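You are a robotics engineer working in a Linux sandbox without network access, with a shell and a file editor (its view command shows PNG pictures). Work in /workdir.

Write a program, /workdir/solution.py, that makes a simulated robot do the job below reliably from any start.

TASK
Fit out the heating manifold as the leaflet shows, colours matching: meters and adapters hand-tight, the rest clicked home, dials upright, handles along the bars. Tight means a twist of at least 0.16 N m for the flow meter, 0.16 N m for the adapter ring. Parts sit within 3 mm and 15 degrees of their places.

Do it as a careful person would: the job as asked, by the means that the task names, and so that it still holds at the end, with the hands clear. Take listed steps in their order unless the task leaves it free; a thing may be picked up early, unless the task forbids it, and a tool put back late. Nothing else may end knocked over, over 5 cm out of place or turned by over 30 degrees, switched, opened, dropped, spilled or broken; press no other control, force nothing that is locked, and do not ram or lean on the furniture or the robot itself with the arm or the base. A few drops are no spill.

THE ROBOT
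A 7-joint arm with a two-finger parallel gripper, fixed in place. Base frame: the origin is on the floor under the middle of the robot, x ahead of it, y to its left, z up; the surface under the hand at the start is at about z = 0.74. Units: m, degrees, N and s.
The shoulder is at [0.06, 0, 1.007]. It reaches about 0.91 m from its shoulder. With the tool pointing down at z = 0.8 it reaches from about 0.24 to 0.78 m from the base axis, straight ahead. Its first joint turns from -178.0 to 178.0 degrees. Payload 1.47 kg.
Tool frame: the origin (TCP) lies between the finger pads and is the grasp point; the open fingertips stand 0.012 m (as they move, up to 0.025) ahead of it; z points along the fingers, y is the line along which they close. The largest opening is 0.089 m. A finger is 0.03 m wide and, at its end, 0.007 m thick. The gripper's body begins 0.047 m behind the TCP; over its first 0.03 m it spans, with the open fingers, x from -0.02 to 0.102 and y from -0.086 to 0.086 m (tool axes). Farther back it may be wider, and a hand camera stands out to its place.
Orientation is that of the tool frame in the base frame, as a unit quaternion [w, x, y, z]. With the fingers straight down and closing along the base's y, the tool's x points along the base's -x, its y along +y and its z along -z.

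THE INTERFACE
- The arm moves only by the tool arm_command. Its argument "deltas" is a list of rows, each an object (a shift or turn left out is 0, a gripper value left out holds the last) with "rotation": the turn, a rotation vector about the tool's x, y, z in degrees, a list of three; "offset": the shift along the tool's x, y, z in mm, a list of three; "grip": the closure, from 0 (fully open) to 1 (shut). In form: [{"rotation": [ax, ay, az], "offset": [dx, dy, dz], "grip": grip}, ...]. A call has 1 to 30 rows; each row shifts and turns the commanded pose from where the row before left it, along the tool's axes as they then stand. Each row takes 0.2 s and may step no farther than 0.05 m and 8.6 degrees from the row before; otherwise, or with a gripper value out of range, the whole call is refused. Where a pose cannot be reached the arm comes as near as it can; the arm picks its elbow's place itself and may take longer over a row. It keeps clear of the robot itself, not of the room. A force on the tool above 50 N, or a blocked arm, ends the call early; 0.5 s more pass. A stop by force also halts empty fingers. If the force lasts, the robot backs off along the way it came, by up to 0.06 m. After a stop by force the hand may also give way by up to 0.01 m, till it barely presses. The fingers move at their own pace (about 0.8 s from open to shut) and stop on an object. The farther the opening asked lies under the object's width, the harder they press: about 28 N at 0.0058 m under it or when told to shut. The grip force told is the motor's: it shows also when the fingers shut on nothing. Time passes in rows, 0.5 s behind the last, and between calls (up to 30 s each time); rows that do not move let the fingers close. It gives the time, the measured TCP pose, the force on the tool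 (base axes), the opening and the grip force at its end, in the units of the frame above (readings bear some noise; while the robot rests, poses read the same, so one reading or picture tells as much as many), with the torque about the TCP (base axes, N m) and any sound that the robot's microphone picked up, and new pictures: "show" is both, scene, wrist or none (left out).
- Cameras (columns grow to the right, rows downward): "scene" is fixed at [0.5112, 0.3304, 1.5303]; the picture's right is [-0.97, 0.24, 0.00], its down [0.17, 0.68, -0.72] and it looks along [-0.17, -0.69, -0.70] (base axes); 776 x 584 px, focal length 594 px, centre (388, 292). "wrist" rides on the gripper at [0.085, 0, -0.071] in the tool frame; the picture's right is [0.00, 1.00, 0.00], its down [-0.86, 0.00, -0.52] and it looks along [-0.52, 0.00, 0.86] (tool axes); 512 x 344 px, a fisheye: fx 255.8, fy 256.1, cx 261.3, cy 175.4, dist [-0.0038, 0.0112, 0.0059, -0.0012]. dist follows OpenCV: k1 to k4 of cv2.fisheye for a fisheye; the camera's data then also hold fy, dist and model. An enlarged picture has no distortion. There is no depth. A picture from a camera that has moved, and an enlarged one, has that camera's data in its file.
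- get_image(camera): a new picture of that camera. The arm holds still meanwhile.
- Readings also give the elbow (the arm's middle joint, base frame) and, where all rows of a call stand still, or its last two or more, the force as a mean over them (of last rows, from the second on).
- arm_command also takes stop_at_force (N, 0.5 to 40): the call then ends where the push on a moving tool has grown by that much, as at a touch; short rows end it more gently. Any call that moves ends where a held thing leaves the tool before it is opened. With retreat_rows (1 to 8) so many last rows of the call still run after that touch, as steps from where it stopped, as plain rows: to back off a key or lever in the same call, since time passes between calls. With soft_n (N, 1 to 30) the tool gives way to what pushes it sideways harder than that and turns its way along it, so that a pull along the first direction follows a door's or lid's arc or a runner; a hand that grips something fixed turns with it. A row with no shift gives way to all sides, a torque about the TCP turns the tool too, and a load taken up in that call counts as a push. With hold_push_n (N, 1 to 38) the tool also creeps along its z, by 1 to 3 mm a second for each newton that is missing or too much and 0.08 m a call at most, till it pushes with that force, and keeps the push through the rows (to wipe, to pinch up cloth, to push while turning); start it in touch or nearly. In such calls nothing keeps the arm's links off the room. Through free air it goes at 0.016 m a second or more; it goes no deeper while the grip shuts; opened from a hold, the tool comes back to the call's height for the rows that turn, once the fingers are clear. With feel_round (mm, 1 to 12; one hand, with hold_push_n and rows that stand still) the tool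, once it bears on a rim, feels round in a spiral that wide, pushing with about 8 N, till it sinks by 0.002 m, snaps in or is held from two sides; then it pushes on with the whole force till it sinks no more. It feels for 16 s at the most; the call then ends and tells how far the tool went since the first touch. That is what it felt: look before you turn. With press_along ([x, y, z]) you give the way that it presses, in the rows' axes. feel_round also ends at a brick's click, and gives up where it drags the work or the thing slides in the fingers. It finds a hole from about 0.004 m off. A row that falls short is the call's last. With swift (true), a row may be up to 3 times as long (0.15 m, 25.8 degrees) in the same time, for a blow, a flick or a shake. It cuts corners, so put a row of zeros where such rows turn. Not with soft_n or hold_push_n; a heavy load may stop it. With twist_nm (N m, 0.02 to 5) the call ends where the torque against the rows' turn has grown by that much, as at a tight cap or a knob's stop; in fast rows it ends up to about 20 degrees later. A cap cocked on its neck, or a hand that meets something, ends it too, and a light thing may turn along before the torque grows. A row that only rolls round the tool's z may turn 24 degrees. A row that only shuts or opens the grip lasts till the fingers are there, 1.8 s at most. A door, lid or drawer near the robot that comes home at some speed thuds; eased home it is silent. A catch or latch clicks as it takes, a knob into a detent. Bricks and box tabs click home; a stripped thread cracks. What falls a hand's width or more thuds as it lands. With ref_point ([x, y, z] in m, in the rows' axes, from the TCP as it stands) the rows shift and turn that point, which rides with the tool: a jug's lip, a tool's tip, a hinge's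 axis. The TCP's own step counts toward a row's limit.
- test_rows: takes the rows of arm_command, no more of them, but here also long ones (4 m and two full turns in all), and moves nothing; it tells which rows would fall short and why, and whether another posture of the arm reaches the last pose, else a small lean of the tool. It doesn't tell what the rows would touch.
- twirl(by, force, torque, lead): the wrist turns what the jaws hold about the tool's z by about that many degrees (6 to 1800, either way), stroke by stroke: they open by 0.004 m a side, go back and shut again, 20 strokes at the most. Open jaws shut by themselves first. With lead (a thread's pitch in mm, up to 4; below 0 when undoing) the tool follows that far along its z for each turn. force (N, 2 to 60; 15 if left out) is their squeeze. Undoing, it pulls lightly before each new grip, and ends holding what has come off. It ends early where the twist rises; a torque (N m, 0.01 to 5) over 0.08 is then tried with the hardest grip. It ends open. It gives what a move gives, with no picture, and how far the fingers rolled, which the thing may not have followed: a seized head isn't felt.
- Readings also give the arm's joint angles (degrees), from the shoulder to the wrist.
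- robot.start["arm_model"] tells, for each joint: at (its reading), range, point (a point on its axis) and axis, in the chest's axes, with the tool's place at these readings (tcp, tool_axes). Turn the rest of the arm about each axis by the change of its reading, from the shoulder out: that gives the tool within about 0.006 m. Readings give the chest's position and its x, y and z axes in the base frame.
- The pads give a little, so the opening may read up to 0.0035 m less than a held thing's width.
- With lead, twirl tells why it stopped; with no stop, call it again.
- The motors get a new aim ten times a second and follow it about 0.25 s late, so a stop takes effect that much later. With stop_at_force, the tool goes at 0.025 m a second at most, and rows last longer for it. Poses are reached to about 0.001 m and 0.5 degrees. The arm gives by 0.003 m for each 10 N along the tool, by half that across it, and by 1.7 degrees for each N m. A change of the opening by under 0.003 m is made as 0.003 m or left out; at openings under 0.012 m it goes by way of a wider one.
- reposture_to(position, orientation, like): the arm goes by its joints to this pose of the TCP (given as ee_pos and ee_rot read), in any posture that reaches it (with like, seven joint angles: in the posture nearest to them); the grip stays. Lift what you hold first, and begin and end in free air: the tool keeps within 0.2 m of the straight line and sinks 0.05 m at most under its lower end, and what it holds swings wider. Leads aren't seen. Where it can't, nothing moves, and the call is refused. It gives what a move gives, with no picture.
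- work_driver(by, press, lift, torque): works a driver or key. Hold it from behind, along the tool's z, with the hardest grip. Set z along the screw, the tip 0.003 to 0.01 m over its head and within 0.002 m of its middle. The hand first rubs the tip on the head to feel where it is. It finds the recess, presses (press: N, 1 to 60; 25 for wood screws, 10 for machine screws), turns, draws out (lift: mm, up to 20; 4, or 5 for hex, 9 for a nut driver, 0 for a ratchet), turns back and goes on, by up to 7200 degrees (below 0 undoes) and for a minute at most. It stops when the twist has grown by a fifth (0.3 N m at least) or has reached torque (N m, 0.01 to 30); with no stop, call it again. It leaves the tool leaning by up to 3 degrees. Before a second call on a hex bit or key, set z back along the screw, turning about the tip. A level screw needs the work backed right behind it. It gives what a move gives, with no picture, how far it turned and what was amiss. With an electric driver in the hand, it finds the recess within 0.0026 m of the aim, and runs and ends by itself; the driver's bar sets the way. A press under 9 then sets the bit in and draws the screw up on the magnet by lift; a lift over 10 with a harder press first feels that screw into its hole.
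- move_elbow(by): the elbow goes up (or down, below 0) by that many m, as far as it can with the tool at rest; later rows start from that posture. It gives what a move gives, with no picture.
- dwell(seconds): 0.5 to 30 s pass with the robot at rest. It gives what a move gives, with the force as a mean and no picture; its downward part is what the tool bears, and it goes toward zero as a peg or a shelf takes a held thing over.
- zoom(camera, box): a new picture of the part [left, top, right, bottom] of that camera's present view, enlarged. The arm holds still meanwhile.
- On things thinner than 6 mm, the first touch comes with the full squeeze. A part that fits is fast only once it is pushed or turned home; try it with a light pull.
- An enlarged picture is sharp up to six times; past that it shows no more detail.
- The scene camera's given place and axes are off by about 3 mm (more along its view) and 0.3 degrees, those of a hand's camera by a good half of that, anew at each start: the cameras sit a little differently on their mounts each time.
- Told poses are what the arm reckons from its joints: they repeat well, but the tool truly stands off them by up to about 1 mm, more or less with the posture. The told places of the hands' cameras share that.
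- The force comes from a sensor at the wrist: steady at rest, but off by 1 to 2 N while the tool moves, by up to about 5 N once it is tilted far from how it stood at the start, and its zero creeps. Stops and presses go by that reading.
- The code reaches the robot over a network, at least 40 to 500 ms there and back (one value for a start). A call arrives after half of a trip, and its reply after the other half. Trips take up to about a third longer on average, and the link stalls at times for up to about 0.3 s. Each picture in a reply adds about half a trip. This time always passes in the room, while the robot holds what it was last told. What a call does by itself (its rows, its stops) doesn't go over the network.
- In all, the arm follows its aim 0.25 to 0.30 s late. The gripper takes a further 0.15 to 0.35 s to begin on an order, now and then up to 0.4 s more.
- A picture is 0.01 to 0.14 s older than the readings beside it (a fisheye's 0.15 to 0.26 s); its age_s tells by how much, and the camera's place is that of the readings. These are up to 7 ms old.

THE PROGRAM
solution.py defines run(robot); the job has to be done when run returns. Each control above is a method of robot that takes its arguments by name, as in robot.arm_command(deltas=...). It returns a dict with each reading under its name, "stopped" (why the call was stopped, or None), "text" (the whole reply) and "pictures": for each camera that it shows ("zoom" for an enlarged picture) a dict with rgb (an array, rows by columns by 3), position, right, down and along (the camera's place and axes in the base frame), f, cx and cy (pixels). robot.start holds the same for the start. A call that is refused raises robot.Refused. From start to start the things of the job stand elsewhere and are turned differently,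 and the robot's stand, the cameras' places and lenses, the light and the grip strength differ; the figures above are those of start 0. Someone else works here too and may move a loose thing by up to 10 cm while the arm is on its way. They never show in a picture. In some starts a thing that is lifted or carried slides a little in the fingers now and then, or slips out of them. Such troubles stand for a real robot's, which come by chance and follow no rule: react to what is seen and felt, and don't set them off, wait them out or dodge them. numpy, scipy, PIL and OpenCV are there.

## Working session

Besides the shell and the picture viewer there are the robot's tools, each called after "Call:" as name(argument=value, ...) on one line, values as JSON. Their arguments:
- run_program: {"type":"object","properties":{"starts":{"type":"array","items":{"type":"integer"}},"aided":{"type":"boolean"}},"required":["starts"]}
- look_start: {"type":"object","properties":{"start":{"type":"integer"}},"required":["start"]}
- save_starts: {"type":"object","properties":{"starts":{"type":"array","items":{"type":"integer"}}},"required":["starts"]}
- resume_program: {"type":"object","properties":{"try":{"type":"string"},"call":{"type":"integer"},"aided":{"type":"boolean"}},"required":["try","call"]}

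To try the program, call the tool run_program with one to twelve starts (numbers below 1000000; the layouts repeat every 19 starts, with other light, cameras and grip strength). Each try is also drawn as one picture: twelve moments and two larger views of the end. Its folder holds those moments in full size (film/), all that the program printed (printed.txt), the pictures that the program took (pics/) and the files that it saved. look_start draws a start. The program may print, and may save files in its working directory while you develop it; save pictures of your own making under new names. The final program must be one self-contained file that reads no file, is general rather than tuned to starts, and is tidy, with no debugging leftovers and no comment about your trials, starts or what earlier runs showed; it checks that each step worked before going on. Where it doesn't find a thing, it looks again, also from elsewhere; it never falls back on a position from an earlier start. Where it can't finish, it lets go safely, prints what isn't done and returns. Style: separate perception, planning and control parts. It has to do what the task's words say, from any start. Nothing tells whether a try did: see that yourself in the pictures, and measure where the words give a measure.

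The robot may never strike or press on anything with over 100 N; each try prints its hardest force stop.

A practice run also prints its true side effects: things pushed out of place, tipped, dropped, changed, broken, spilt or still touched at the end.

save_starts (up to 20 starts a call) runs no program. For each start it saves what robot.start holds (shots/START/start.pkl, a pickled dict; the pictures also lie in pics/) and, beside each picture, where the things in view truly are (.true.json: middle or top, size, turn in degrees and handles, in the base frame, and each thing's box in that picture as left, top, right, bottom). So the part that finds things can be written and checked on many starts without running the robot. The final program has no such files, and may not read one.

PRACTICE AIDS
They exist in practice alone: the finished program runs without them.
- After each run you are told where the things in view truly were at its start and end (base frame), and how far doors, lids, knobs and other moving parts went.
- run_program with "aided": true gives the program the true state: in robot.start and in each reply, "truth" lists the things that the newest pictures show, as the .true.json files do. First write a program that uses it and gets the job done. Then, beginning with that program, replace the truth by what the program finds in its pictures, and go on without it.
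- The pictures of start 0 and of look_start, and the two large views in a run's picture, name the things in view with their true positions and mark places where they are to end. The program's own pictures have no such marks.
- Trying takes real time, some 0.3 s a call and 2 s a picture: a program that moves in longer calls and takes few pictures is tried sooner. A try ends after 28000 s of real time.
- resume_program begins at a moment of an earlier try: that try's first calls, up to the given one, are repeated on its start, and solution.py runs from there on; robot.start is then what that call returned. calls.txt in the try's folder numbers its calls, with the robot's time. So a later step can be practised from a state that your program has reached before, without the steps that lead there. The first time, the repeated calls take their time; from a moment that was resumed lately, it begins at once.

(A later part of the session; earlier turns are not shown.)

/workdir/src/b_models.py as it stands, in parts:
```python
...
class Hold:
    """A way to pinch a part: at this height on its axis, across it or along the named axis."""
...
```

```bash
cd /workdir && cat > dev/lg.sh <<'E'
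#!/bin/bash
# lg.sh run [from to] : events only, or all lines between two call numbers
f=$(ls -d /workdir/runs/$1*| head -1)/log.txt
if [ -z "$2" ]; then grep -v '^   #' $f | grep -v '^      ' | sed -e 's/Hold(height=//; s/closing=//; s/, cost=[0-9.]*, side=[-0-9.]*)//; s/width=//; s/  */ /g' | cut -c1-150
else awk -v a=$2 -v b=$3 '/^   #/{n=substr($1,2)+0} n>=a&&n<=b' $f | sed -e 's/stopped in row/ROW/; s/the force on the tool changed.*/force/; s/; the commanded.*//; s/  */ /g' | cut -c1-170; fi
E
chmod +x dev/lg.sh; dev/lg.sh 015_start1 222 300 | grep -v 'g=49\|n=1 \[\|n=7 \[.*w4[89]' ; dev/lg.sh 015_start1 | tail -32
```

```text
 #222 t541 stop_=5 n=20 [ 125.6 -236.6 30.6] F [ 0.6 0.6 -0.6] Mz 0.06 w58.1 j7 -4 
 #223 t543 n=1 g=0 [ 125.4 -236.7 30.6] F [ 0.5 0.5 -0.4] Mz 0.05 w40.3 j7 -4 
 took Hold(height=7, width=42, closing='across', dip=5.2, cost=0.0, side=0.0) tilt -32 lean 0 cost 5.1 open 58
 #224 t546 n=12 [ 184.5 -179.8 70.8] F [ 0.6 0.5 -0.8] Mz 0.04 w40.3 j7 -22 
 #225 zoom
 inhand [ 0.4 -0.1 1.8 0.2 0.3 -0.1] m0.78 lean 1 TRUE-est [0.1 0.8 1.4] tilt 1 yaw -150.0(est 120)
 #227 t550 stop_=5 n=7 [ 184.7 -179.4 36.8] F [ 0.5 0.5 -0.8] Mz 0.05 w40.3 j7 -21 
 #228 t552 stop_=2.5 n=12 [ 184.3 -178.6 30.8] F [ 0.7 0.4 -0.4] Mz 0.04 w40.3 j7 -21 ROW 11: force
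 #229 t554 n=1 g=58 [ 184.2 -178.7 30.8] F [ 0.6 0.5 -0.5] Mz 0.04 w57.8 j7 -21 
 #230 t555 n=2 [ 184.6 -178.8 61.1] F [ 0.4 0.4 -0.9] Mz 0.02 w57.8 j7 -21 
 #231 t558 n=12 g=89 [ 184.3 -180.7 105.6] F [ 0.4 0.5 -0.7] Mz 0.0 w88.9 j7 -62 
 #232 zoom
 sight adapter ring [ 184. -178.6 9.5] lean 0 m0.62 moved 1.7 TRUE-est [ 0.5 -0.1 -0.5] tilt 0 yaw -150.0(est 90)
 #233 t561 n=1 g=58 [ 184.2 -178.9 105.6] F [ 0.2 0.6 -0.5] Mz 0.0 w57.8 j7 -62 
 #234 t562 n=1 g=58 [ 184.2 -179. 105.7] F [ 0.2 0.6 -0.7] Mz 0.0 w57.8 j7 -62 
 #235 t566 stop_=5 n=20 [ 184.4 -178.8 25.5] F [ 0.3 0.5 -0.6] Mz 0.01 w57.8 j7 -66 
 #236 t568 n=1 g=0 [ 184.3 -178.9 25.5] F [ 0.4 0.5 -0.5] Mz 0.01 w40.3 j7 -66 
 took Hold(height=7, width=42, closing='across', dip=5.2, cost=0.0, side=0.0) tilt 0 lean None cost -0.7 open 58
 #237 t572 n=14 [ -0.3 -45.8 125.5] F [ 0.3 0.4 -0.7] Mz 0.0 w40.3 j7 16 
 #238 zoom
 inhand [-1.2 0.2 1.4 0.2 -1. -0. ] m0.76 lean 1 TRUE-est [0.1 1.2 0.9] tilt 0 yaw 160.0(est 40)
 #239 zoom
 refit [ 0.1 0.1 -0. ]
 #240 t574 n=3 [ -0.3 -44.7 98.3] F [-1.4 0.1 4.4] Mz 0.02 w40.3 j7 16 
 #241 t575 stop_=3 n=10 [ -0.3 -44.6 98.3] F [0.3 0.4 0.1] Mz 0.01 w40.3 j7 16 ROW 2: force
 #242 t592 hold_=8 feel_=3 n=5 [ -4.4 -44.2 97.9] F [-0.2 0.2 7.2] Mz 0.01 w40.3 j7 18 
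 #243 t594 hold_=1 soft_=3 n=5 [ -4.9 -45.1 97.8] F [ 0.7 -0.1 2.2] Mz 0.01 w40.3 j7 17 
SETBACK the adapter ring does not go onto its seat call 243
 #244 t595 n=4 [ -4.7 -45.3 157.4] F [ 0.3 0.4 -0.6] Mz 0.01 w40.3 j7 18 
 #245 t599 n=16 [ 321.4 -119.6 66. ] F [ 0.3 0.7 -0.7] Mz 0.01 w40.3 j7 41 
 #246 zoom
 inhand [ 0.3 0.6 -0.6 0.1 -0.8 0. ] m0.78 lean 1 TRUE-est [0.7 0.8 0.8] tilt 1 yaw 90.0(est -30)
 #248 t603 stop_=5 n=7 [ 321.3 -118.8 29.3] F [ 0.4 0.5 -0.5] Mz 0.01 w40.3 j7 41 
 #249 t606 stop_=2.5 n=12 [ 321.5 -118.5 25.4] F [ 0.4 0.8 -0.2] Mz 0.01 w40.3 j7 41 ROW 10: force
 #250 t607 n=1 g=58 [ 321.6 -118.6 25.4] F [ 0.4 0.6 -0.5] Mz 0.01 w57.8 j7 41 
 #251 t608 n=2 [ 321.4 -119.1 55.6] F [ 0.5 0.5 -0.9] Mz 0.0 w57.8 j7 42 
SEAT orange actuator on the return bar at 0 mm call 251 t 608.1
 #252 t614 n=25 g=89 [-304.8 -73.6 119.4] F [ 0.4 0.7 -0.7] Mz 0.01 w88.9 j7 -5 
 #253 zoom
 sight orange actuator [-303.6 -69.7 25. ] lean 0 m0.63 moved 0.7 TRUE-est [0.1 0. 0. ] tilt 0 yaw 25.0(est 90)
 #254 t617 n=1 g=58 [-303.9 -73. 119.4] F [ 0.5 0.6 -0.6] Mz 0.01 w58.1 j7 -5 
 #255 t618 n=1 g=58 [-303.9 -73. 119.3] F [ 0.5 0.6 -0.7] Mz 0.01 w58.1 j7 -5 
 #256 t623 stop_=5 n=20 [-304.4 -72.4 38.7] F [ 0.5 0.5 -0.4] Mz 0.0 w57.8 j7 -2 
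 #257 t625 n=1 g=0 [-304.2 -72.5 38.8] F [ 0.5 0.5 -0.4] Mz 0.0 w41.4 j7 -2 
 took Hold(height=30, width=42, closing='across', dip=14, cost=0.0, side=0.0) tilt 0 lean None cost -1.5 open 58
 #258 t629 n=16 [ -1.2 -46.5 146.8] F [ 0.3 0.5 -1.6] Mz 0.0 w41.4 j7 -24 
 #259 zoom
 inhand [ 1.3 0. 0.4 0.5 -0.2 0. ] m0.68 lean 0 TRUE-est [0.1 0.6 1.2] tilt 0 yaw 6.0(est 71)
 #260 zoom
 refit [-0. 0.3 -0.2]
 #261 t631 n=3 [ -0.7 -48.7 116.4] F [ 0.4 0.6 -1.5] Mz 0.0 w41.4 j7 -28 
 #262 t634 stop_=3 n=12 [ 0.3 -46.6 109. ] F [ 1.9 -0.3 -2.3] Mz 0.0 w41.4 j7 -28 ROW 7: force
 #263 t651 hold_=8 feel_=3 n=5 [ 1.4 -45.9 102.2] F [ 1.3 -0.4 5.9] Mz 0.03 w41.4 j7 -28 
 #264 t653 hold_=1 soft_=3 n=5 [ 1.3 -46.4 102.2] F [3.4 2.4 0.8] Mz 0.01 w41.4 j7 -29 
 #265 t655 hold_=10 soft_=3 n=5 [ 1.3 -46.3 102.2] F [-1.1 2.3 8.2] Mz 0.03 w41.4 j7 -29 
 #266 t656 hold_=16 soft_=3 n=5 [ 1.2 -46.4 102.1] F [-2.9 1.7 13.9] Mz 0.03 w41.4 j7 -29 
 #267 t658 hold_=22 soft_=3 n=5 [ 1.3 -46.4 102.1] F [-3.8 1.6 20.1] Mz 0.02 w41.4 j7 -29 
 #268 t660 hold_=28 soft_=3 n=5 [ 1.2 -46.6 102.2] F [-3.8 1.5 25.6] Mz -0.01 w41.4 j7 -29 
 #269 t661 hold_=33 soft_=3 n=5 [ 1.1 -46.7 101.7] F [-3.5 1.4 30.5] Mz -0.04 w41.4 j7 -29 
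 #270 t663 hold_=1 soft_=3 n=5 [ 1. -46.8 101.8] F [6.3 0.6 6.8] Mz 0.01 w41.4 j7 -29 
 #271 t665 n=1 g=50 [ 0.8 -46.9 101.7] F [ 0.6 0.6 -0.7] Mz 0.0 w50.5 j7 -29 
SETBACK the orange actuator did not click call 271
 #272 t666 n=4 [ 1.5 -48.4 158. ] F [ 0.4 0.5 -0.9] Mz 0.0 w50.5 j7 -29 
SEAT orange actuator on the return bar at 0 mm call 272 t 666.3
 #273 t670 n=10 g=89 [ -1.5 45. 319.8] F [ 0.2 0.6 -0.6] Mz -0.02 w88.5 j7 0 
 #274 zoom
 #275 t674 n=14 g=89 [-315.6 41.7 318.7] F [ 0.4 0.5 -0.8] Mz 0.0 w88.5 j7 3 
 #276 zoom
 #277 t677 n=11 g=89 [-307.2 -163.2 319.6] F [ 0.3 0.7 -0.8] Mz -0.01 w88.5 j7 -6 
 #278 zoom
 #279 t681 n=15 g=89 [ 44.4 -161.5 320.3] F [ 0.3 0.5 -0.7] Mz 0.0 w88.5 j7 -73 
 #280 zoom
 #281 t685 n=18 g=89 [ 303.6 -162. 320.5] F [ 0.3 0.3 -0.8] Mz -0.02 w88.5 j7 5 
 #282 zoom
 #283 t688 n=11 g=89 [313.5 41.4 319.2] F [ 0.3 0.6 -0.7] Mz -0.03 w88.5 j7 -4 
 #284 zoom
SURVEY 12 flow meter [ 470.6 -112.2 12. ] lean 96 m0.37
 locking collar [379. 198.4 8. ] lean 0 m0.68
 locking collar [ 331. -234.9 8. ] lean 0 m0.67
 adapter ring [477.7 0.5 9.5] lean 0 m0.56
 adapter ring [ 326. -100.6 19.4] lean 114 m0.32
 green actuator [ -66.1 -136.2 25. ] lean 0 m0.59
 purple actuator [-299.4 -176. 25. ] lean 0 m0.50
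 air vent [270.3 172.1 16. ] lean 90 m0.45
 red thermometer [-180.7 169. 16. ] lean 0 m0.55
 blue thermometer [-329.6 98.9 16. ] lean 0 m0.50
 red handle [-468.3 -135.8 9.4] lean 108 m0.58
 blue handle [-455.9 12.1 9.4] lean 108 m0.54
SETBACK no orange actuator is to be seen call 284
 #285 t707 n=4 [312.8 41.5 380. ] F [ 0. 0.2 -1.2] Mz 0.01 w88.5 j7 -4 
SEAT air vent on the flow bar at 124 mm call 285 t 707.2
 #286 t711 n=14 g=89 [274.1 165.7 107.2] F [ 0.3 0.6 -1. ] Mz -0.03 w88.5 j7 -67 
 #287 zoom
 sight air vent [271. 171.7 16. ] lean 90 m0.48 moved 0.8 TRUE-est [0.5 0.6 0. ] tilt 90 yaw -60.0(est 121)
 #288 t714 n=1 g=48 [273.6 166.2 107.5] F [ 0.3 0.8 -1. ] Mz -0.01 w48.3 j7 -63 
 #289 t715 n=1 g=48 [273.6 166.2 107.5] F [ 0.4 0.7 -0.9] Mz -0.02 w48.3 j7 -63 
 #290 t720 stop_=5 n=21 [273.7 165.8 27.2] F [ 0.2 0.5 -0.7] Mz -0.02 w48.3 j7 -66 
 #291 t721 n=1 g=0 [274.5 166.5 28.3] F [-0.5 0.5 0.6] Mz 0.0 w31.5 j7 -65 
 took Hold(height=32, width=32, closing='across', dip=12, cost=0.0, side=0.0) tilt 20 lean 90 cost 9.0 open 48
 #292 t726 n=18 [ 187.5 -183.1 68.1] F [ 0.5 0.6 -1.8] Mz 0.02 w31.5 j7 -131 
 #293 zoom
 inhand [ 1.7 -0.1 3.1 0.1 1.5 -0.4] m0.57 lean 89 TRUE-est [-1.8 0. 6.4] tilt 90 yaw -16.0(est 165)
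 #295 t729 stop_=5 n=7 [ 189.5 -183.3 35.6] F [ 0.4 0.6 -1.9] Mz 0.01 w31.5 j7 -130 
 #296 t732 stop_=2.5 n=12 [ 189.5 -183.3 29.2] F [ 0.3 0.5 -0.8] Mz 0.01 w31.5 j7 -130 ROW 11: force
 #297 t733 n=1 g=48 [ 189.5 -183.3 29.2] F [ 0.4 0.5 -0.9] Mz 0.01 w47.5 j7 -130 
 #298 t734 n=2 [ 189. -183.5 59.6] F [ 0.4 0.7 -1.2] Mz 0.01 w47.5 j7 -129 
 #299 t738 n=16 g=89 [ 172.4 -179. 111.6] F [ 0.2 0.5 -1.1] Mz 0.0 w88.9 j7 -44 
 #300 zoom
 sight air vent [ 181.2 -189.5 16. ] lean 90 m0.53 moved 8.3 TRUE-est [ 0.3 -0.2 0. ] tilt 90 yaw -15.0(est 165)
 sight air vent [271. 171.7 16. ] lean 90 m0.48 moved 0.8 TRUE-est [0.5 0.6 0. ] tilt 90 yaw -60.0(est 121)
 took 32, 32, 'across', dip=12 tilt 20 lean 90 cost 9.0 open 48
 inhand [ 1.7 -0.1 3.1 0.1 1.5 -0.4] m0.57 lean 89 TRUE-est [-1.8 0. 6.4] tilt 90 yaw -16.0(est 165)
 sight air vent [ 181.2 -189.5 16. ] lean 90 m0.53 moved 8.3 TRUE-est [ 0.3 -0.2 0. ] tilt 90 yaw -15.0(est 165)
 took 32, 32, 'across', dip=12 tilt -44 lean 0 cost 5.5 open 48
 inhand [-1.3 -0.1 1. 0. 0.2 0. ] m0.99 lean 0 TRUE-est [ 1. -0.8 1.7] tilt 1 yaw 26.0(est 150)
 sight air vent [ 184. -180.7 29. ] lean 0 m0.37 moved 1.0 TRUE-est [1.5 0. 0. ] tilt 0 yaw 26.0(est 90)
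 took 32, 32, 'across', dip=12 tilt 0 lean None cost -0.7 open 48
 inhand [-0.7 0.2 2. -0.2 -0.4 -0. ] m0.90 lean 0 TRUE-est [-0.1 -0.1 2.4] tilt 0 yaw 1.0(est 65)
 refit [ 0. 0.4 -0.1]
 seated air vent [124.5 46. 114.4] lean 0 m0.86 bottom 85.4 TRUE-est [ 0. -0.7 -0.3] tilt 0 yaw -20.0(est -90)
SEAT red thermometer on the flow bar at -112 mm call 330 t 806.0
 sight red thermometer [-181.1 168.9 16. ] lean 0 m0.69 moved 0.4 TRUE-est [0.6 0.4 0. ] tilt 0 yaw 133.0(est 132)
 took 26, 38, 'across', dip=7 tilt 4 lean 0 cost 2.5 open 54
 inhand [-1.8 0.3 -1.2 -0.3 -1.5 -0.1] m0.60 lean 1 TRUE-est [-1.5 -1.5 2.8] tilt 4 yaw -163.0(est -163)
 sight red thermometer [-358.4 -79.5 16. ] lean 0 m0.68 moved 3.3 TRUE-est [-0.1 0.8 0. ] tilt 0 yaw -163.0(est -164)
 took 26, 38, 'across', dip=7 tilt 0 lean None cost -1.2 open 54
 inhand [-0.9 -0.1 1.1 -0.4 2.5 0. ] m0.72 lean 3 TRUE-est [ 0.1 -1. 1.6] tilt 0 yaw -90.0(est -90)
 refit [-0.3 -0.1 0.1]
 seated red thermometer [-112.4 45.1 102.2] lean 1 m0.78 bottom 86.2 TRUE-est [ 0.9 0.2 -0.1] tilt 1 yaw -86.0(est -90)
SEAT red handle on the flow bar at -165 mm call 362 t 879.0
 sight red handle [-468.2 -135.1 9.4] lean 108 m0.71 moved 0.8 TRUE-est [ 0.7 0.4 -0.4] tilt 108 yaw 119.0(est 120)
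 took 21, 52, 'x', dip=7 tilt 0 lean 108 cost 11.5 open 68
 inhand [-1.1 -0.1 1.6 0. -4. -0.1] m0.51 lean 112 TRUE-est [-1.1 -0.4 2. ] tilt 107 yaw -150.0(est -150)
 sight red handle [-431.2 -183. 9.4] lean 108 m0.71 moved 3.0 TRUE-est [-0.3 0.3 -0.4] tilt 108 yaw -150.0(est -150)
 took 21, 52, 'x', dip=7 tilt 64 lean 0 cost 7.4 open 68
 inhand [-1.2 0.1 2.1 -0.1 -3.6 0.1] m0.60 lean 0 TRUE-est [2.1 1.6 0.8] tilt 3 yaw -135.0(est -135)
 sight red handle [-442.6 -192.2 13.9] lean 0 m0.61 moved 3.3 TRUE-est [0.1 0.5 0.1] tilt 0 yaw -135.0(est 44)
 took 22, 10, 'y', dip=6 tilt 0 lean None cost -1.3 open 26
 inhand [-1.3 0.1 1.8 -0.2 3. -0.6] m0.62 lean 3 TRUE-est [-0.6 0.3 1.9] tilt 0 yaw -90.0(est 90)
 refit [ 0.1 0.2 -0. ]
 seated red handle [-164.9 45.3 101.7] lean 1 m0.58 bottom 87.8 TRUE-est [0.4 0. 2.4] tilt 0 yaw -91.0(est -90)
```

```bash
cd /workdir && dev/lg.sh 015_start5; dev/lg.sh 015_start7
```

```text
CAL [592.54, 69.8, 740.07, -0.0, -0.0, -90.04] [-0.65, -1.64, 2.98, -0.07, -0.06, -0.04] 0.8443931525293326
SURVEY 16 flow meter [405.9 130.3 11.9] lean 96 m0.47
SEAT flow meter on the flow bar at 0 mm call 26 t 63.5
 sight flow meter [-32.6 154.7 11.9] lean 96 m0.48 moved 0.3 TRUE-est [-0.7 0.7 0. ] tilt 96 yaw -129.0(est -23)
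 took 17, 26, 'across', dip=5 tilt -36 lean 0 cost 5.7 open 42
 inhand [ 0.3 -0. 1.3 -0.4 1. -0.6] m0.83 lean 1 TRUE-est [-0.5 0.3 -1.1] tilt 2 yaw 137.0(est 45)
SETBACK the flow meter is not where it was call 43
SEAT flow meter on the flow bar at 0 mm call 44 t 135.3
 sight flow meter [379.3 -68.3 11.9] lean 96 m0.54 moved 0.4 TRUE-est [-0.5 0. 0. ] tilt 96 yaw -174.0(est -87)
 took 17, 26, 'across', dip=5 tilt 56 lean 0 cost 6.4 open 42
 inhand [-2.5 0.1 4.6 -0.3 -1.1 0.2] m0.70 lean 1 TRUE-est [ 0.9 2.5 -0.2] tilt 2 yaw -16.0(est -105)
SETBACK the flow meter is not where it was call 61
SEAT locking collar on the flow bar at 0 mm call 62 t 185.8
 sight locking collar [ 50.2 183.9 7.9] lean 0 m0.70 moved 0.4 TRUE-est [-0.5 -0.5 -0. ] tilt 0 yaw -141.0(est 90)
 took 10, 32, 'across', dip=7 tilt 4 lean 0 cost 2.6 open 48
 inhand [ 2.2 -0.6 -2.7 0.3 -18. 0. ] m0.91 lean 18 TRUE-est [ 1.1 -1.2 -1. ] tilt 17 yaw -118.0(est 115)
 sight locking collar [478. -63.6 7.9] lean 0 m0.72 moved 83.7 TRUE-est [ 0.8 1.4 -0. ] tilt 0 yaw -158.0(est 90)
 sight locking collar [478.1 -63.6 7.9] lean 0 m0.74 moved 0.1 TRUE-est [ 0.8 1.4 -0. ] tilt 0 yaw -158.0(est 90)
 took 10, 32, 'across', dip=7 tilt 0 lean None cost -1.5 open 48
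 inhand [-0.1 -0.1 -2.9 -0.1 -0.7 -0. ] m0.75 lean 1 TRUE-est [ 0.5 1.1 -0.8] tilt 0 yaw -108.0(est 140)
 refit [-0.1 -0.2 0.2]
 seated locking collar [ -0.6 44.6 105.1] lean 2 m0.71 bottom 97.1 TRUE-est [ 0.4 0.9 -1.2] tilt 0 yaw -111.0(est -90)
SEAT adapter ring on the return bar at 0 mm call 95 t 264.1
 sight adapter ring [127.2 117.5 9.4] lean 0 m0.62 moved 0.5 TRUE-est [-0.5 0.1 -0.5] tilt 0 yaw 120.0(est 90)
 took 7, 42, 'across', dip=5.2 tilt 0 lean None cost -1.4 open 58
 inhand [ 1.3 -0.2 -0.6 0.1 -0.6 0. ] m0.73 lean 0 TRUE-est [-0.1 -0. 1. ] tilt 0 yaw -90.0(est -120)
 refit [ 0.1 -0.2 0. ]
 seated adapter ring [ 0.3 -45.1 60.5] lean 1 m0.69 bottom 51.0 TRUE-est [-0.4 0.6 1.4] tilt 0 yaw -79.0(est -90)
SEAT orange actuator on the return bar at 0 mm call 133 t 358.3
 sight orange actuator [-349.4 11.1 24.9] lean 0 m0.60 moved 0.2 TRUE-est [0.2 0.2 0. ] tilt 0 yaw 174.0(est 90)
 took 30, 42, 'across', dip=14 tilt 0 lean None cost -1.5 open 58
 inhand [-2.7 -0.1 0.6 -0.2 -1.6 -0. ] m0.68 lean 2 TRUE-est [0.7 0.3 0.4] tilt 0 yaw 79.0(est -4)
 refit [-0.1 0. -0. ]
 seated orange actuator [ -0.2 -45.1 86.8] lean 0 m0.74 bottom 61.8 TRUE-est [0. 0.5 0.1] tilt 0 yaw 74.0(est -90)
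SEAT air vent on the flow bar at 124 mm call 155 t 425.4
SURVEY 11 flow meter [405.7 130.2 11.9] lean 96 m0.47
SETBACK no air vent is to be seen call 167
SEAT air vent on the flow bar at 124 mm call 168 t 471.2
SURVEY 11 flow meter [405.7 130.4 11.9] lean 96 m0.46
SETBACK no air vent is to be seen call 180
SEAT red thermometer on the flow bar at -112 mm call 181 t 515.1
 sight red thermometer [-278.6 -171.9 15.9] lean 0 m0.67 moved 0.3 TRUE-est [-0.5 0.2 0. ] tilt 0 yaw 9.0(est 9)
 took 26, 38, 'across', dip=7 tilt 0 lean None cost -1.4 open 54
 inhand [-3.1 -0.1 0.1 -0.3 -1.9 0. ] m0.56 lean 2 TRUE-est [0.2 4.1 3.9] tilt 0 yaw -90.0(est -90)
 refit [0.1 0.2 0.1]
 seated red thermometer [-112. 45. 101.8] lean 0 m0.78 bottom 85.8 TRUE-est [-0.2 0.4 0.1] tilt 0 yaw -92.0(est -90)
SEAT red handle on the flow bar at -165 mm call 202 t 567.0
 sight red handle [-291.5 114.3 9.3] lean 108 m0.73 moved 1.4 TRUE-est [ 0.2 1. -0.4] tilt 108 yaw 155.0(est 155)
 took 21, 52, 'x', dip=7 tilt 8 lean 108 cost 12.2 open 68
 inhand [ 0.7 0.4 -0.1 0.2 -2.3 -0.5] m0.71 lean 110 TRUE-est [ 0.1 -0.9 0.3] tilt 108 yaw -150.0(est -149)
 sight red handle [-309.6 -77.1 9.3] lean 108 m0.70 moved 0.6 TRUE-est [-0.6 0.3 -0.4] tilt 108 yaw -150.0(est -150)
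SETBACK the hand met something on its way down to the red handle call 221
SEAT red handle on the flow bar at -165 mm call 222 t 619.4
 sight red handle [-309.6 -77.1 9.3] lean 108 m0.70 moved 0.1 TRUE-est [-0.5 0.4 -0.4] tilt 108 yaw -150.0(est -150)
SETBACK the hand met something on its way down to the red handle call 227
CAL [592.42, -30.87, 739.99, 0.0, 0.0, -90.01] [0.1, 2.11, 2.07, 0.1, -0.19, -0.2] 0.8845780795344326
SURVEY 17 flow meter [410.9 157.1 12. ] lean 96 m0.55
SEAT flow meter on the flow bar at 0 mm call 25 t 54.9
 sight flow meter [-61.5 141.4 12. ] lean 96 m0.58 moved 0.9 TRUE-est [-1.4 0.2 0. ] tilt 96 yaw -10.0(est 80)
 took 17, 26, 'across', dip=5 tilt 0 lean 96 cost 8.5 open 42
 inhand [ 0. 0.5 2. -0. 1.6 0.3] m0.76 lean 94 TRUE-est [-0.4 0.3 1. ] tilt 96 yaw 45.0(est 135)
 sight flow meter [ 302.5 -183. 12. ] lean 96 m0.55 moved 4.9 TRUE-est [-0.3 0.7 0. ] tilt 96 yaw 120.0(est 133)
 took 17, 26, 'across', dip=5 tilt 56 lean 0 cost 5.4 open 42
 inhand [-1.8 -0.3 1.6 0.3 -1. -0.2] m0.81 lean 1 TRUE-est [ 2.2 -0.3 0.5] tilt 2 yaw -130.0(est 165)
SETBACK the flow meter is not where it was call 56
SEAT flow meter on the flow bar at 0 mm call 57 t 156.9
 sight flow meter [147.8 139.6 12. ] lean 96 m0.62 moved 0.8 TRUE-est [-0.7 1. 0. ] tilt 96 yaw -75.0(est -67)
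 took 17, 26, 'across', dip=5 tilt 0 lean 96 cost 8.5 open 42
 inhand [ -0.3 0.3 3.2 -0.1 -31.2 0.1] m0.65 lean 65 TRUE-est [-0.6 3. 4.4] tilt 61 yaw -54.0(est -90)
 sight flow meter [ 304.9 -205.2 12. ] lean 96 m0.41 moved 25.5 TRUE-est [ 0.3 22.8 9. ] tilt 64 yaw -57.0(est 91)
 sight flow meter [ 305.3 -179. 12. ] lean 96 m0.41 moved 26.1 TRUE-est [-0.2 -3.3 9. ] tilt 64 yaw -57.0(est -92)
 sight flow meter [ 306.2 -184.8 12. ] lean 96 m0.38 moved 5.9 TRUE-est [-1.1 2.5 9. ] tilt 64 yaw -57.0(est -90)
 sight flow meter [ 305.3 -238.1 12. ] lean 96 m0.49 moved 53.2 TRUE-est [-0.1 0.7 0. ] tilt 96 yaw -86.0(est -90)
 sight flow meter [ 305.2 -238.2 12. ] lean 96 m0.45 moved 0.1 TRUE-est [-0. 0.8 0. ] tilt 96 yaw -86.0(est -90)
 took 17, 26, 'across', dip=5 tilt -36 lean 0 cost 8.6 open 42
 inhand [-0.4 -0.1 2.5 -0. -0.9 -0.1] m0.85 lean 2 TRUE-est [-0.9 0.6 -0.7] tilt 3 yaw -93.0(est -60)
 sight flow meter [ 294.1 -194.1 12. ] lean 96 m0.38 moved 40.0 TRUE-est [-0.9 0.7 0. ] tilt 96 yaw 111.0(est -89)
 sight flow meter [ 293.6 -193.5 12. ] lean 96 m0.46 moved 0.7 TRUE-est [-0.5 0.2 0. ] tilt 96 yaw 111.0(est -89)
 took 17, 26, 'across', dip=5 tilt -36 lean 0 cost 6.9 open 42
 inhand [ 0. -0.3 0.6 -0.1 0.9 -0.2] m0.91 lean 0 TRUE-est [-0.9 0.5 -0.4] tilt 1 yaw 75.0(est -30)
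 sight flow meter [ 339.5 -267.4 12. ] lean 96 m0.49 moved 132.3 TRUE-est [-0.3 1.1 0. ] tilt 96 yaw -35.0(est -36)
 sight flow meter [ 338.9 -267.2 12. ] lean 96 m0.56 moved 0.7 TRUE-est [0.3 0.9 0. ] tilt 96 yaw -35.0(est -35)
 took 17, 26, 'across', dip=5 tilt 60 lean 0 cost 5.0 open 42
 inhand [-0.6 0.4 0.9 -0.4 -0.5 0.3] m0.79 lean 1 TRUE-est [-2. 1.8 -0.4] tilt 1 yaw -52.0(est -45)
SETBACK the flow meter is not where it was call 129
SEAT locking collar on the flow bar at 0 mm call 130 t 372.2
 sight locking collar [ 36.6 171. 8. ] lean 0 m0.74 moved 0.9 TRUE-est [-0.5 0.6 -0. ] tilt 0 yaw 24.0(est 90)
 took 10, 32, 'across', dip=7 tilt 0 lean None cost -1.5 open 48
 inhand [ 2. 0. 0.4 0.1 -0.7 0. ] m0.78 lean 1 TRUE-est [-0.1 0.4 -0.3] tilt 0 yaw 74.0(est 140)
 refit [-0.2 -0.1 0. ]
 seated locking collar [ -0.5 44.4 104.8] lean 2 m0.69 bottom 96.8 TRUE-est [-0.3 1.2 -0.8] tilt 0 yaw 72.0(est -90)
SEAT adapter ring on the return bar at 0 mm call 148 t 410.9
 sight adapter ring [313. 72.4 9.5] lean 0 m0.60 moved 2.1 TRUE-est [-0.9 0.2 -0.5] tilt 0 yaw 135.0(est 90)
 took 7, 42, 'across', dip=5.2 tilt 0 lean None cost -1.5 open 58
 inhand [ 0.4 0. -0. -0. 0.1 -0. ] m0.77 lean 0 TRUE-est [-0.4 -0.2 1.5] tilt 0 yaw -151.0(est 165)
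 refit [-0.3 -0.1 -0.1]
 seated adapter ring [ -0.2 -45. 60.3] lean 1 m0.72 bottom 50.8 TRUE-est [-0.6 0.6 1.7] tilt 0 yaw -152.0(est -90)
SEAT orange actuator on the return bar at 0 mm call 186 t 503.6
 sight orange actuator [-441.4 27.7 25. ] lean 0 m0.62 moved 0.8 TRUE-est [-0.5 0.8 0. ] tilt 0 yaw 78.0(est 90)
 took 30, 42, 'across', dip=14 tilt 0 lean None cost -1.5 open 58
 inhand [-3.3 0.5 0.9 -0.1 0.1 -0.2] m0.73 lean 0 TRUE-est [-0.4 1. 1.2] tilt 0 yaw -34.0(est -19)
 refit [-0.1 -0. 0. ]
 seated orange actuator [ -0.3 -45. 86.3] lean 0 m0.75 bottom 61.3 TRUE-est [-0.5 0.6 0.7] tilt 0 yaw -19.0(est -90)
SEAT air vent on the flow bar at 124 mm call 205 t 548.7
 sight air vent [ -17.4 -171.8 16. ] lean 90 m0.56 moved 1.0 TRUE-est [-1.4 0.3 0. ] tilt 90 yaw -88.0(est -178)
 took 32, 32, 'across', dip=12 tilt -44 lean 0 cost 5.3 open 48
 inhand [-0.3 0.2 -0.9 0.1 0.6 0.1] m0.99 lean 1 TRUE-est [ 0.5 -0. 1.6] tilt 0 yaw -108.0(est 165)
 sight air vent [ 170.6 -182.1 29. ] lean 0 m0.37 moved 0.9 TRUE-est [0.5 0.7 0. ] tilt 0 yaw -109.0(est 90)
 took 32, 32, 'across', dip=12 tilt 0 lean None cost -0.6 open 48
 inhand [-1.5 0.2 1.7 0. -0.9 0. ] m0.86 lean 1 TRUE-est [-1. 0.5 1.8] tilt 0 yaw -139.0(est 60)
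 refit [-0.1 -0.1 -0.1]
 seated air vent [124. 45.1 112. ] lean 0 m0.89 bottom 83.0 TRUE-est [-0.9 0.5 2. ] tilt 0 yaw -128.0(est -90)
SEAT red thermometer on the flow bar at -112 mm call 237 t 618.5
 sight red thermometer [-342.6 92.5 16. ] lean 0 m0.68 moved 0.0 TRUE-est [-1.3 -0. -0. ] tilt 0 yaw 32.0(est 32)
 took 26, 38, 'across', dip=7 tilt 0 lean None cost -1.4 open 54
 inhand [ 0.5 0.4 -1.5 -0.3 -0.7 -0. ] m0.72 lean 1 TRUE-est [-1.6 1.4 1.3] tilt 1 yaw -89.0(est -90)
 refit [-0. 0.2 0.1]
 seated red thermometer [-111.9 44.8 101.7] lean 1 m0.73 bottom 85.7 TRUE-est [-0.9 0.8 0.3] tilt 0 yaw -90.0(est -90)
SEAT red handle on the flow bar at -165 mm call 259 t 672.0
 sight red handle [-307. 157.8 9.4] lean 108 m0.74 moved 1.0 TRUE-est [-1.9 -0.3 -0.4] tilt 108 yaw -110.0(est -110)
SETBACK the hand met something on its way down to the red handle call 264
SEAT red handle on the flow bar at -165 mm call 265 t 689.9
 sight red handle [-306.9 158. 9.4] lean 108 m0.64 moved 0.2 TRUE-est [-2. -0.5 -0.4] tilt 108 yaw -110.0(est -111)
 took 21, 52, 'x', dip=7 tilt 8 lean 108 cost 12.9 open 68
 inhand [-0.2 0.4 2.1 -0.1 4.4 -0.1] m0.48 lean 112 TRUE-est [-0.2 0.4 1.9] tilt 108 yaw -150.0(est -150)
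 sight red handle [-370. -32.1 9.4] lean 108 m0.72 moved 0.6 TRUE-est [-1.9 0.6 -0.4] tilt 108 yaw -150.0(est -150)
 took 21, 52, 'x', dip=7 tilt 64 lean 0 cost 7.3 open 68
 inhand [-1.5 0. 0.6 0. -0.8 -0.1] m0.59 lean 2 TRUE-est [-0.5 1.8 1.5] tilt 3 yaw -90.0(est -90)
 sight red handle [-323.3 -86. 13.9] lean 0 m0.64 moved 2.9 TRUE-est [-0.6 0.5 0.2] tilt 0 yaw -90.0(est 90)
 took 22, 10, 'y', dip=6 tilt 0 lean None cost 3.0 open 16
 inhand [-0.3 0.6 0.7 0.2 4. -0.1] m0.87 lean 4 TRUE-est [-0.5 -0.3 0.8] tilt 1 yaw -90.0(est 90)
 refit [0. 0.3 0.1]
 seated red handle [-165. 45.5 102.1] lean 1 m0.63 bottom 88.3 TRUE-est [-0.9 0. 1.9] tilt 0 yaw -91.0(est -92)
```

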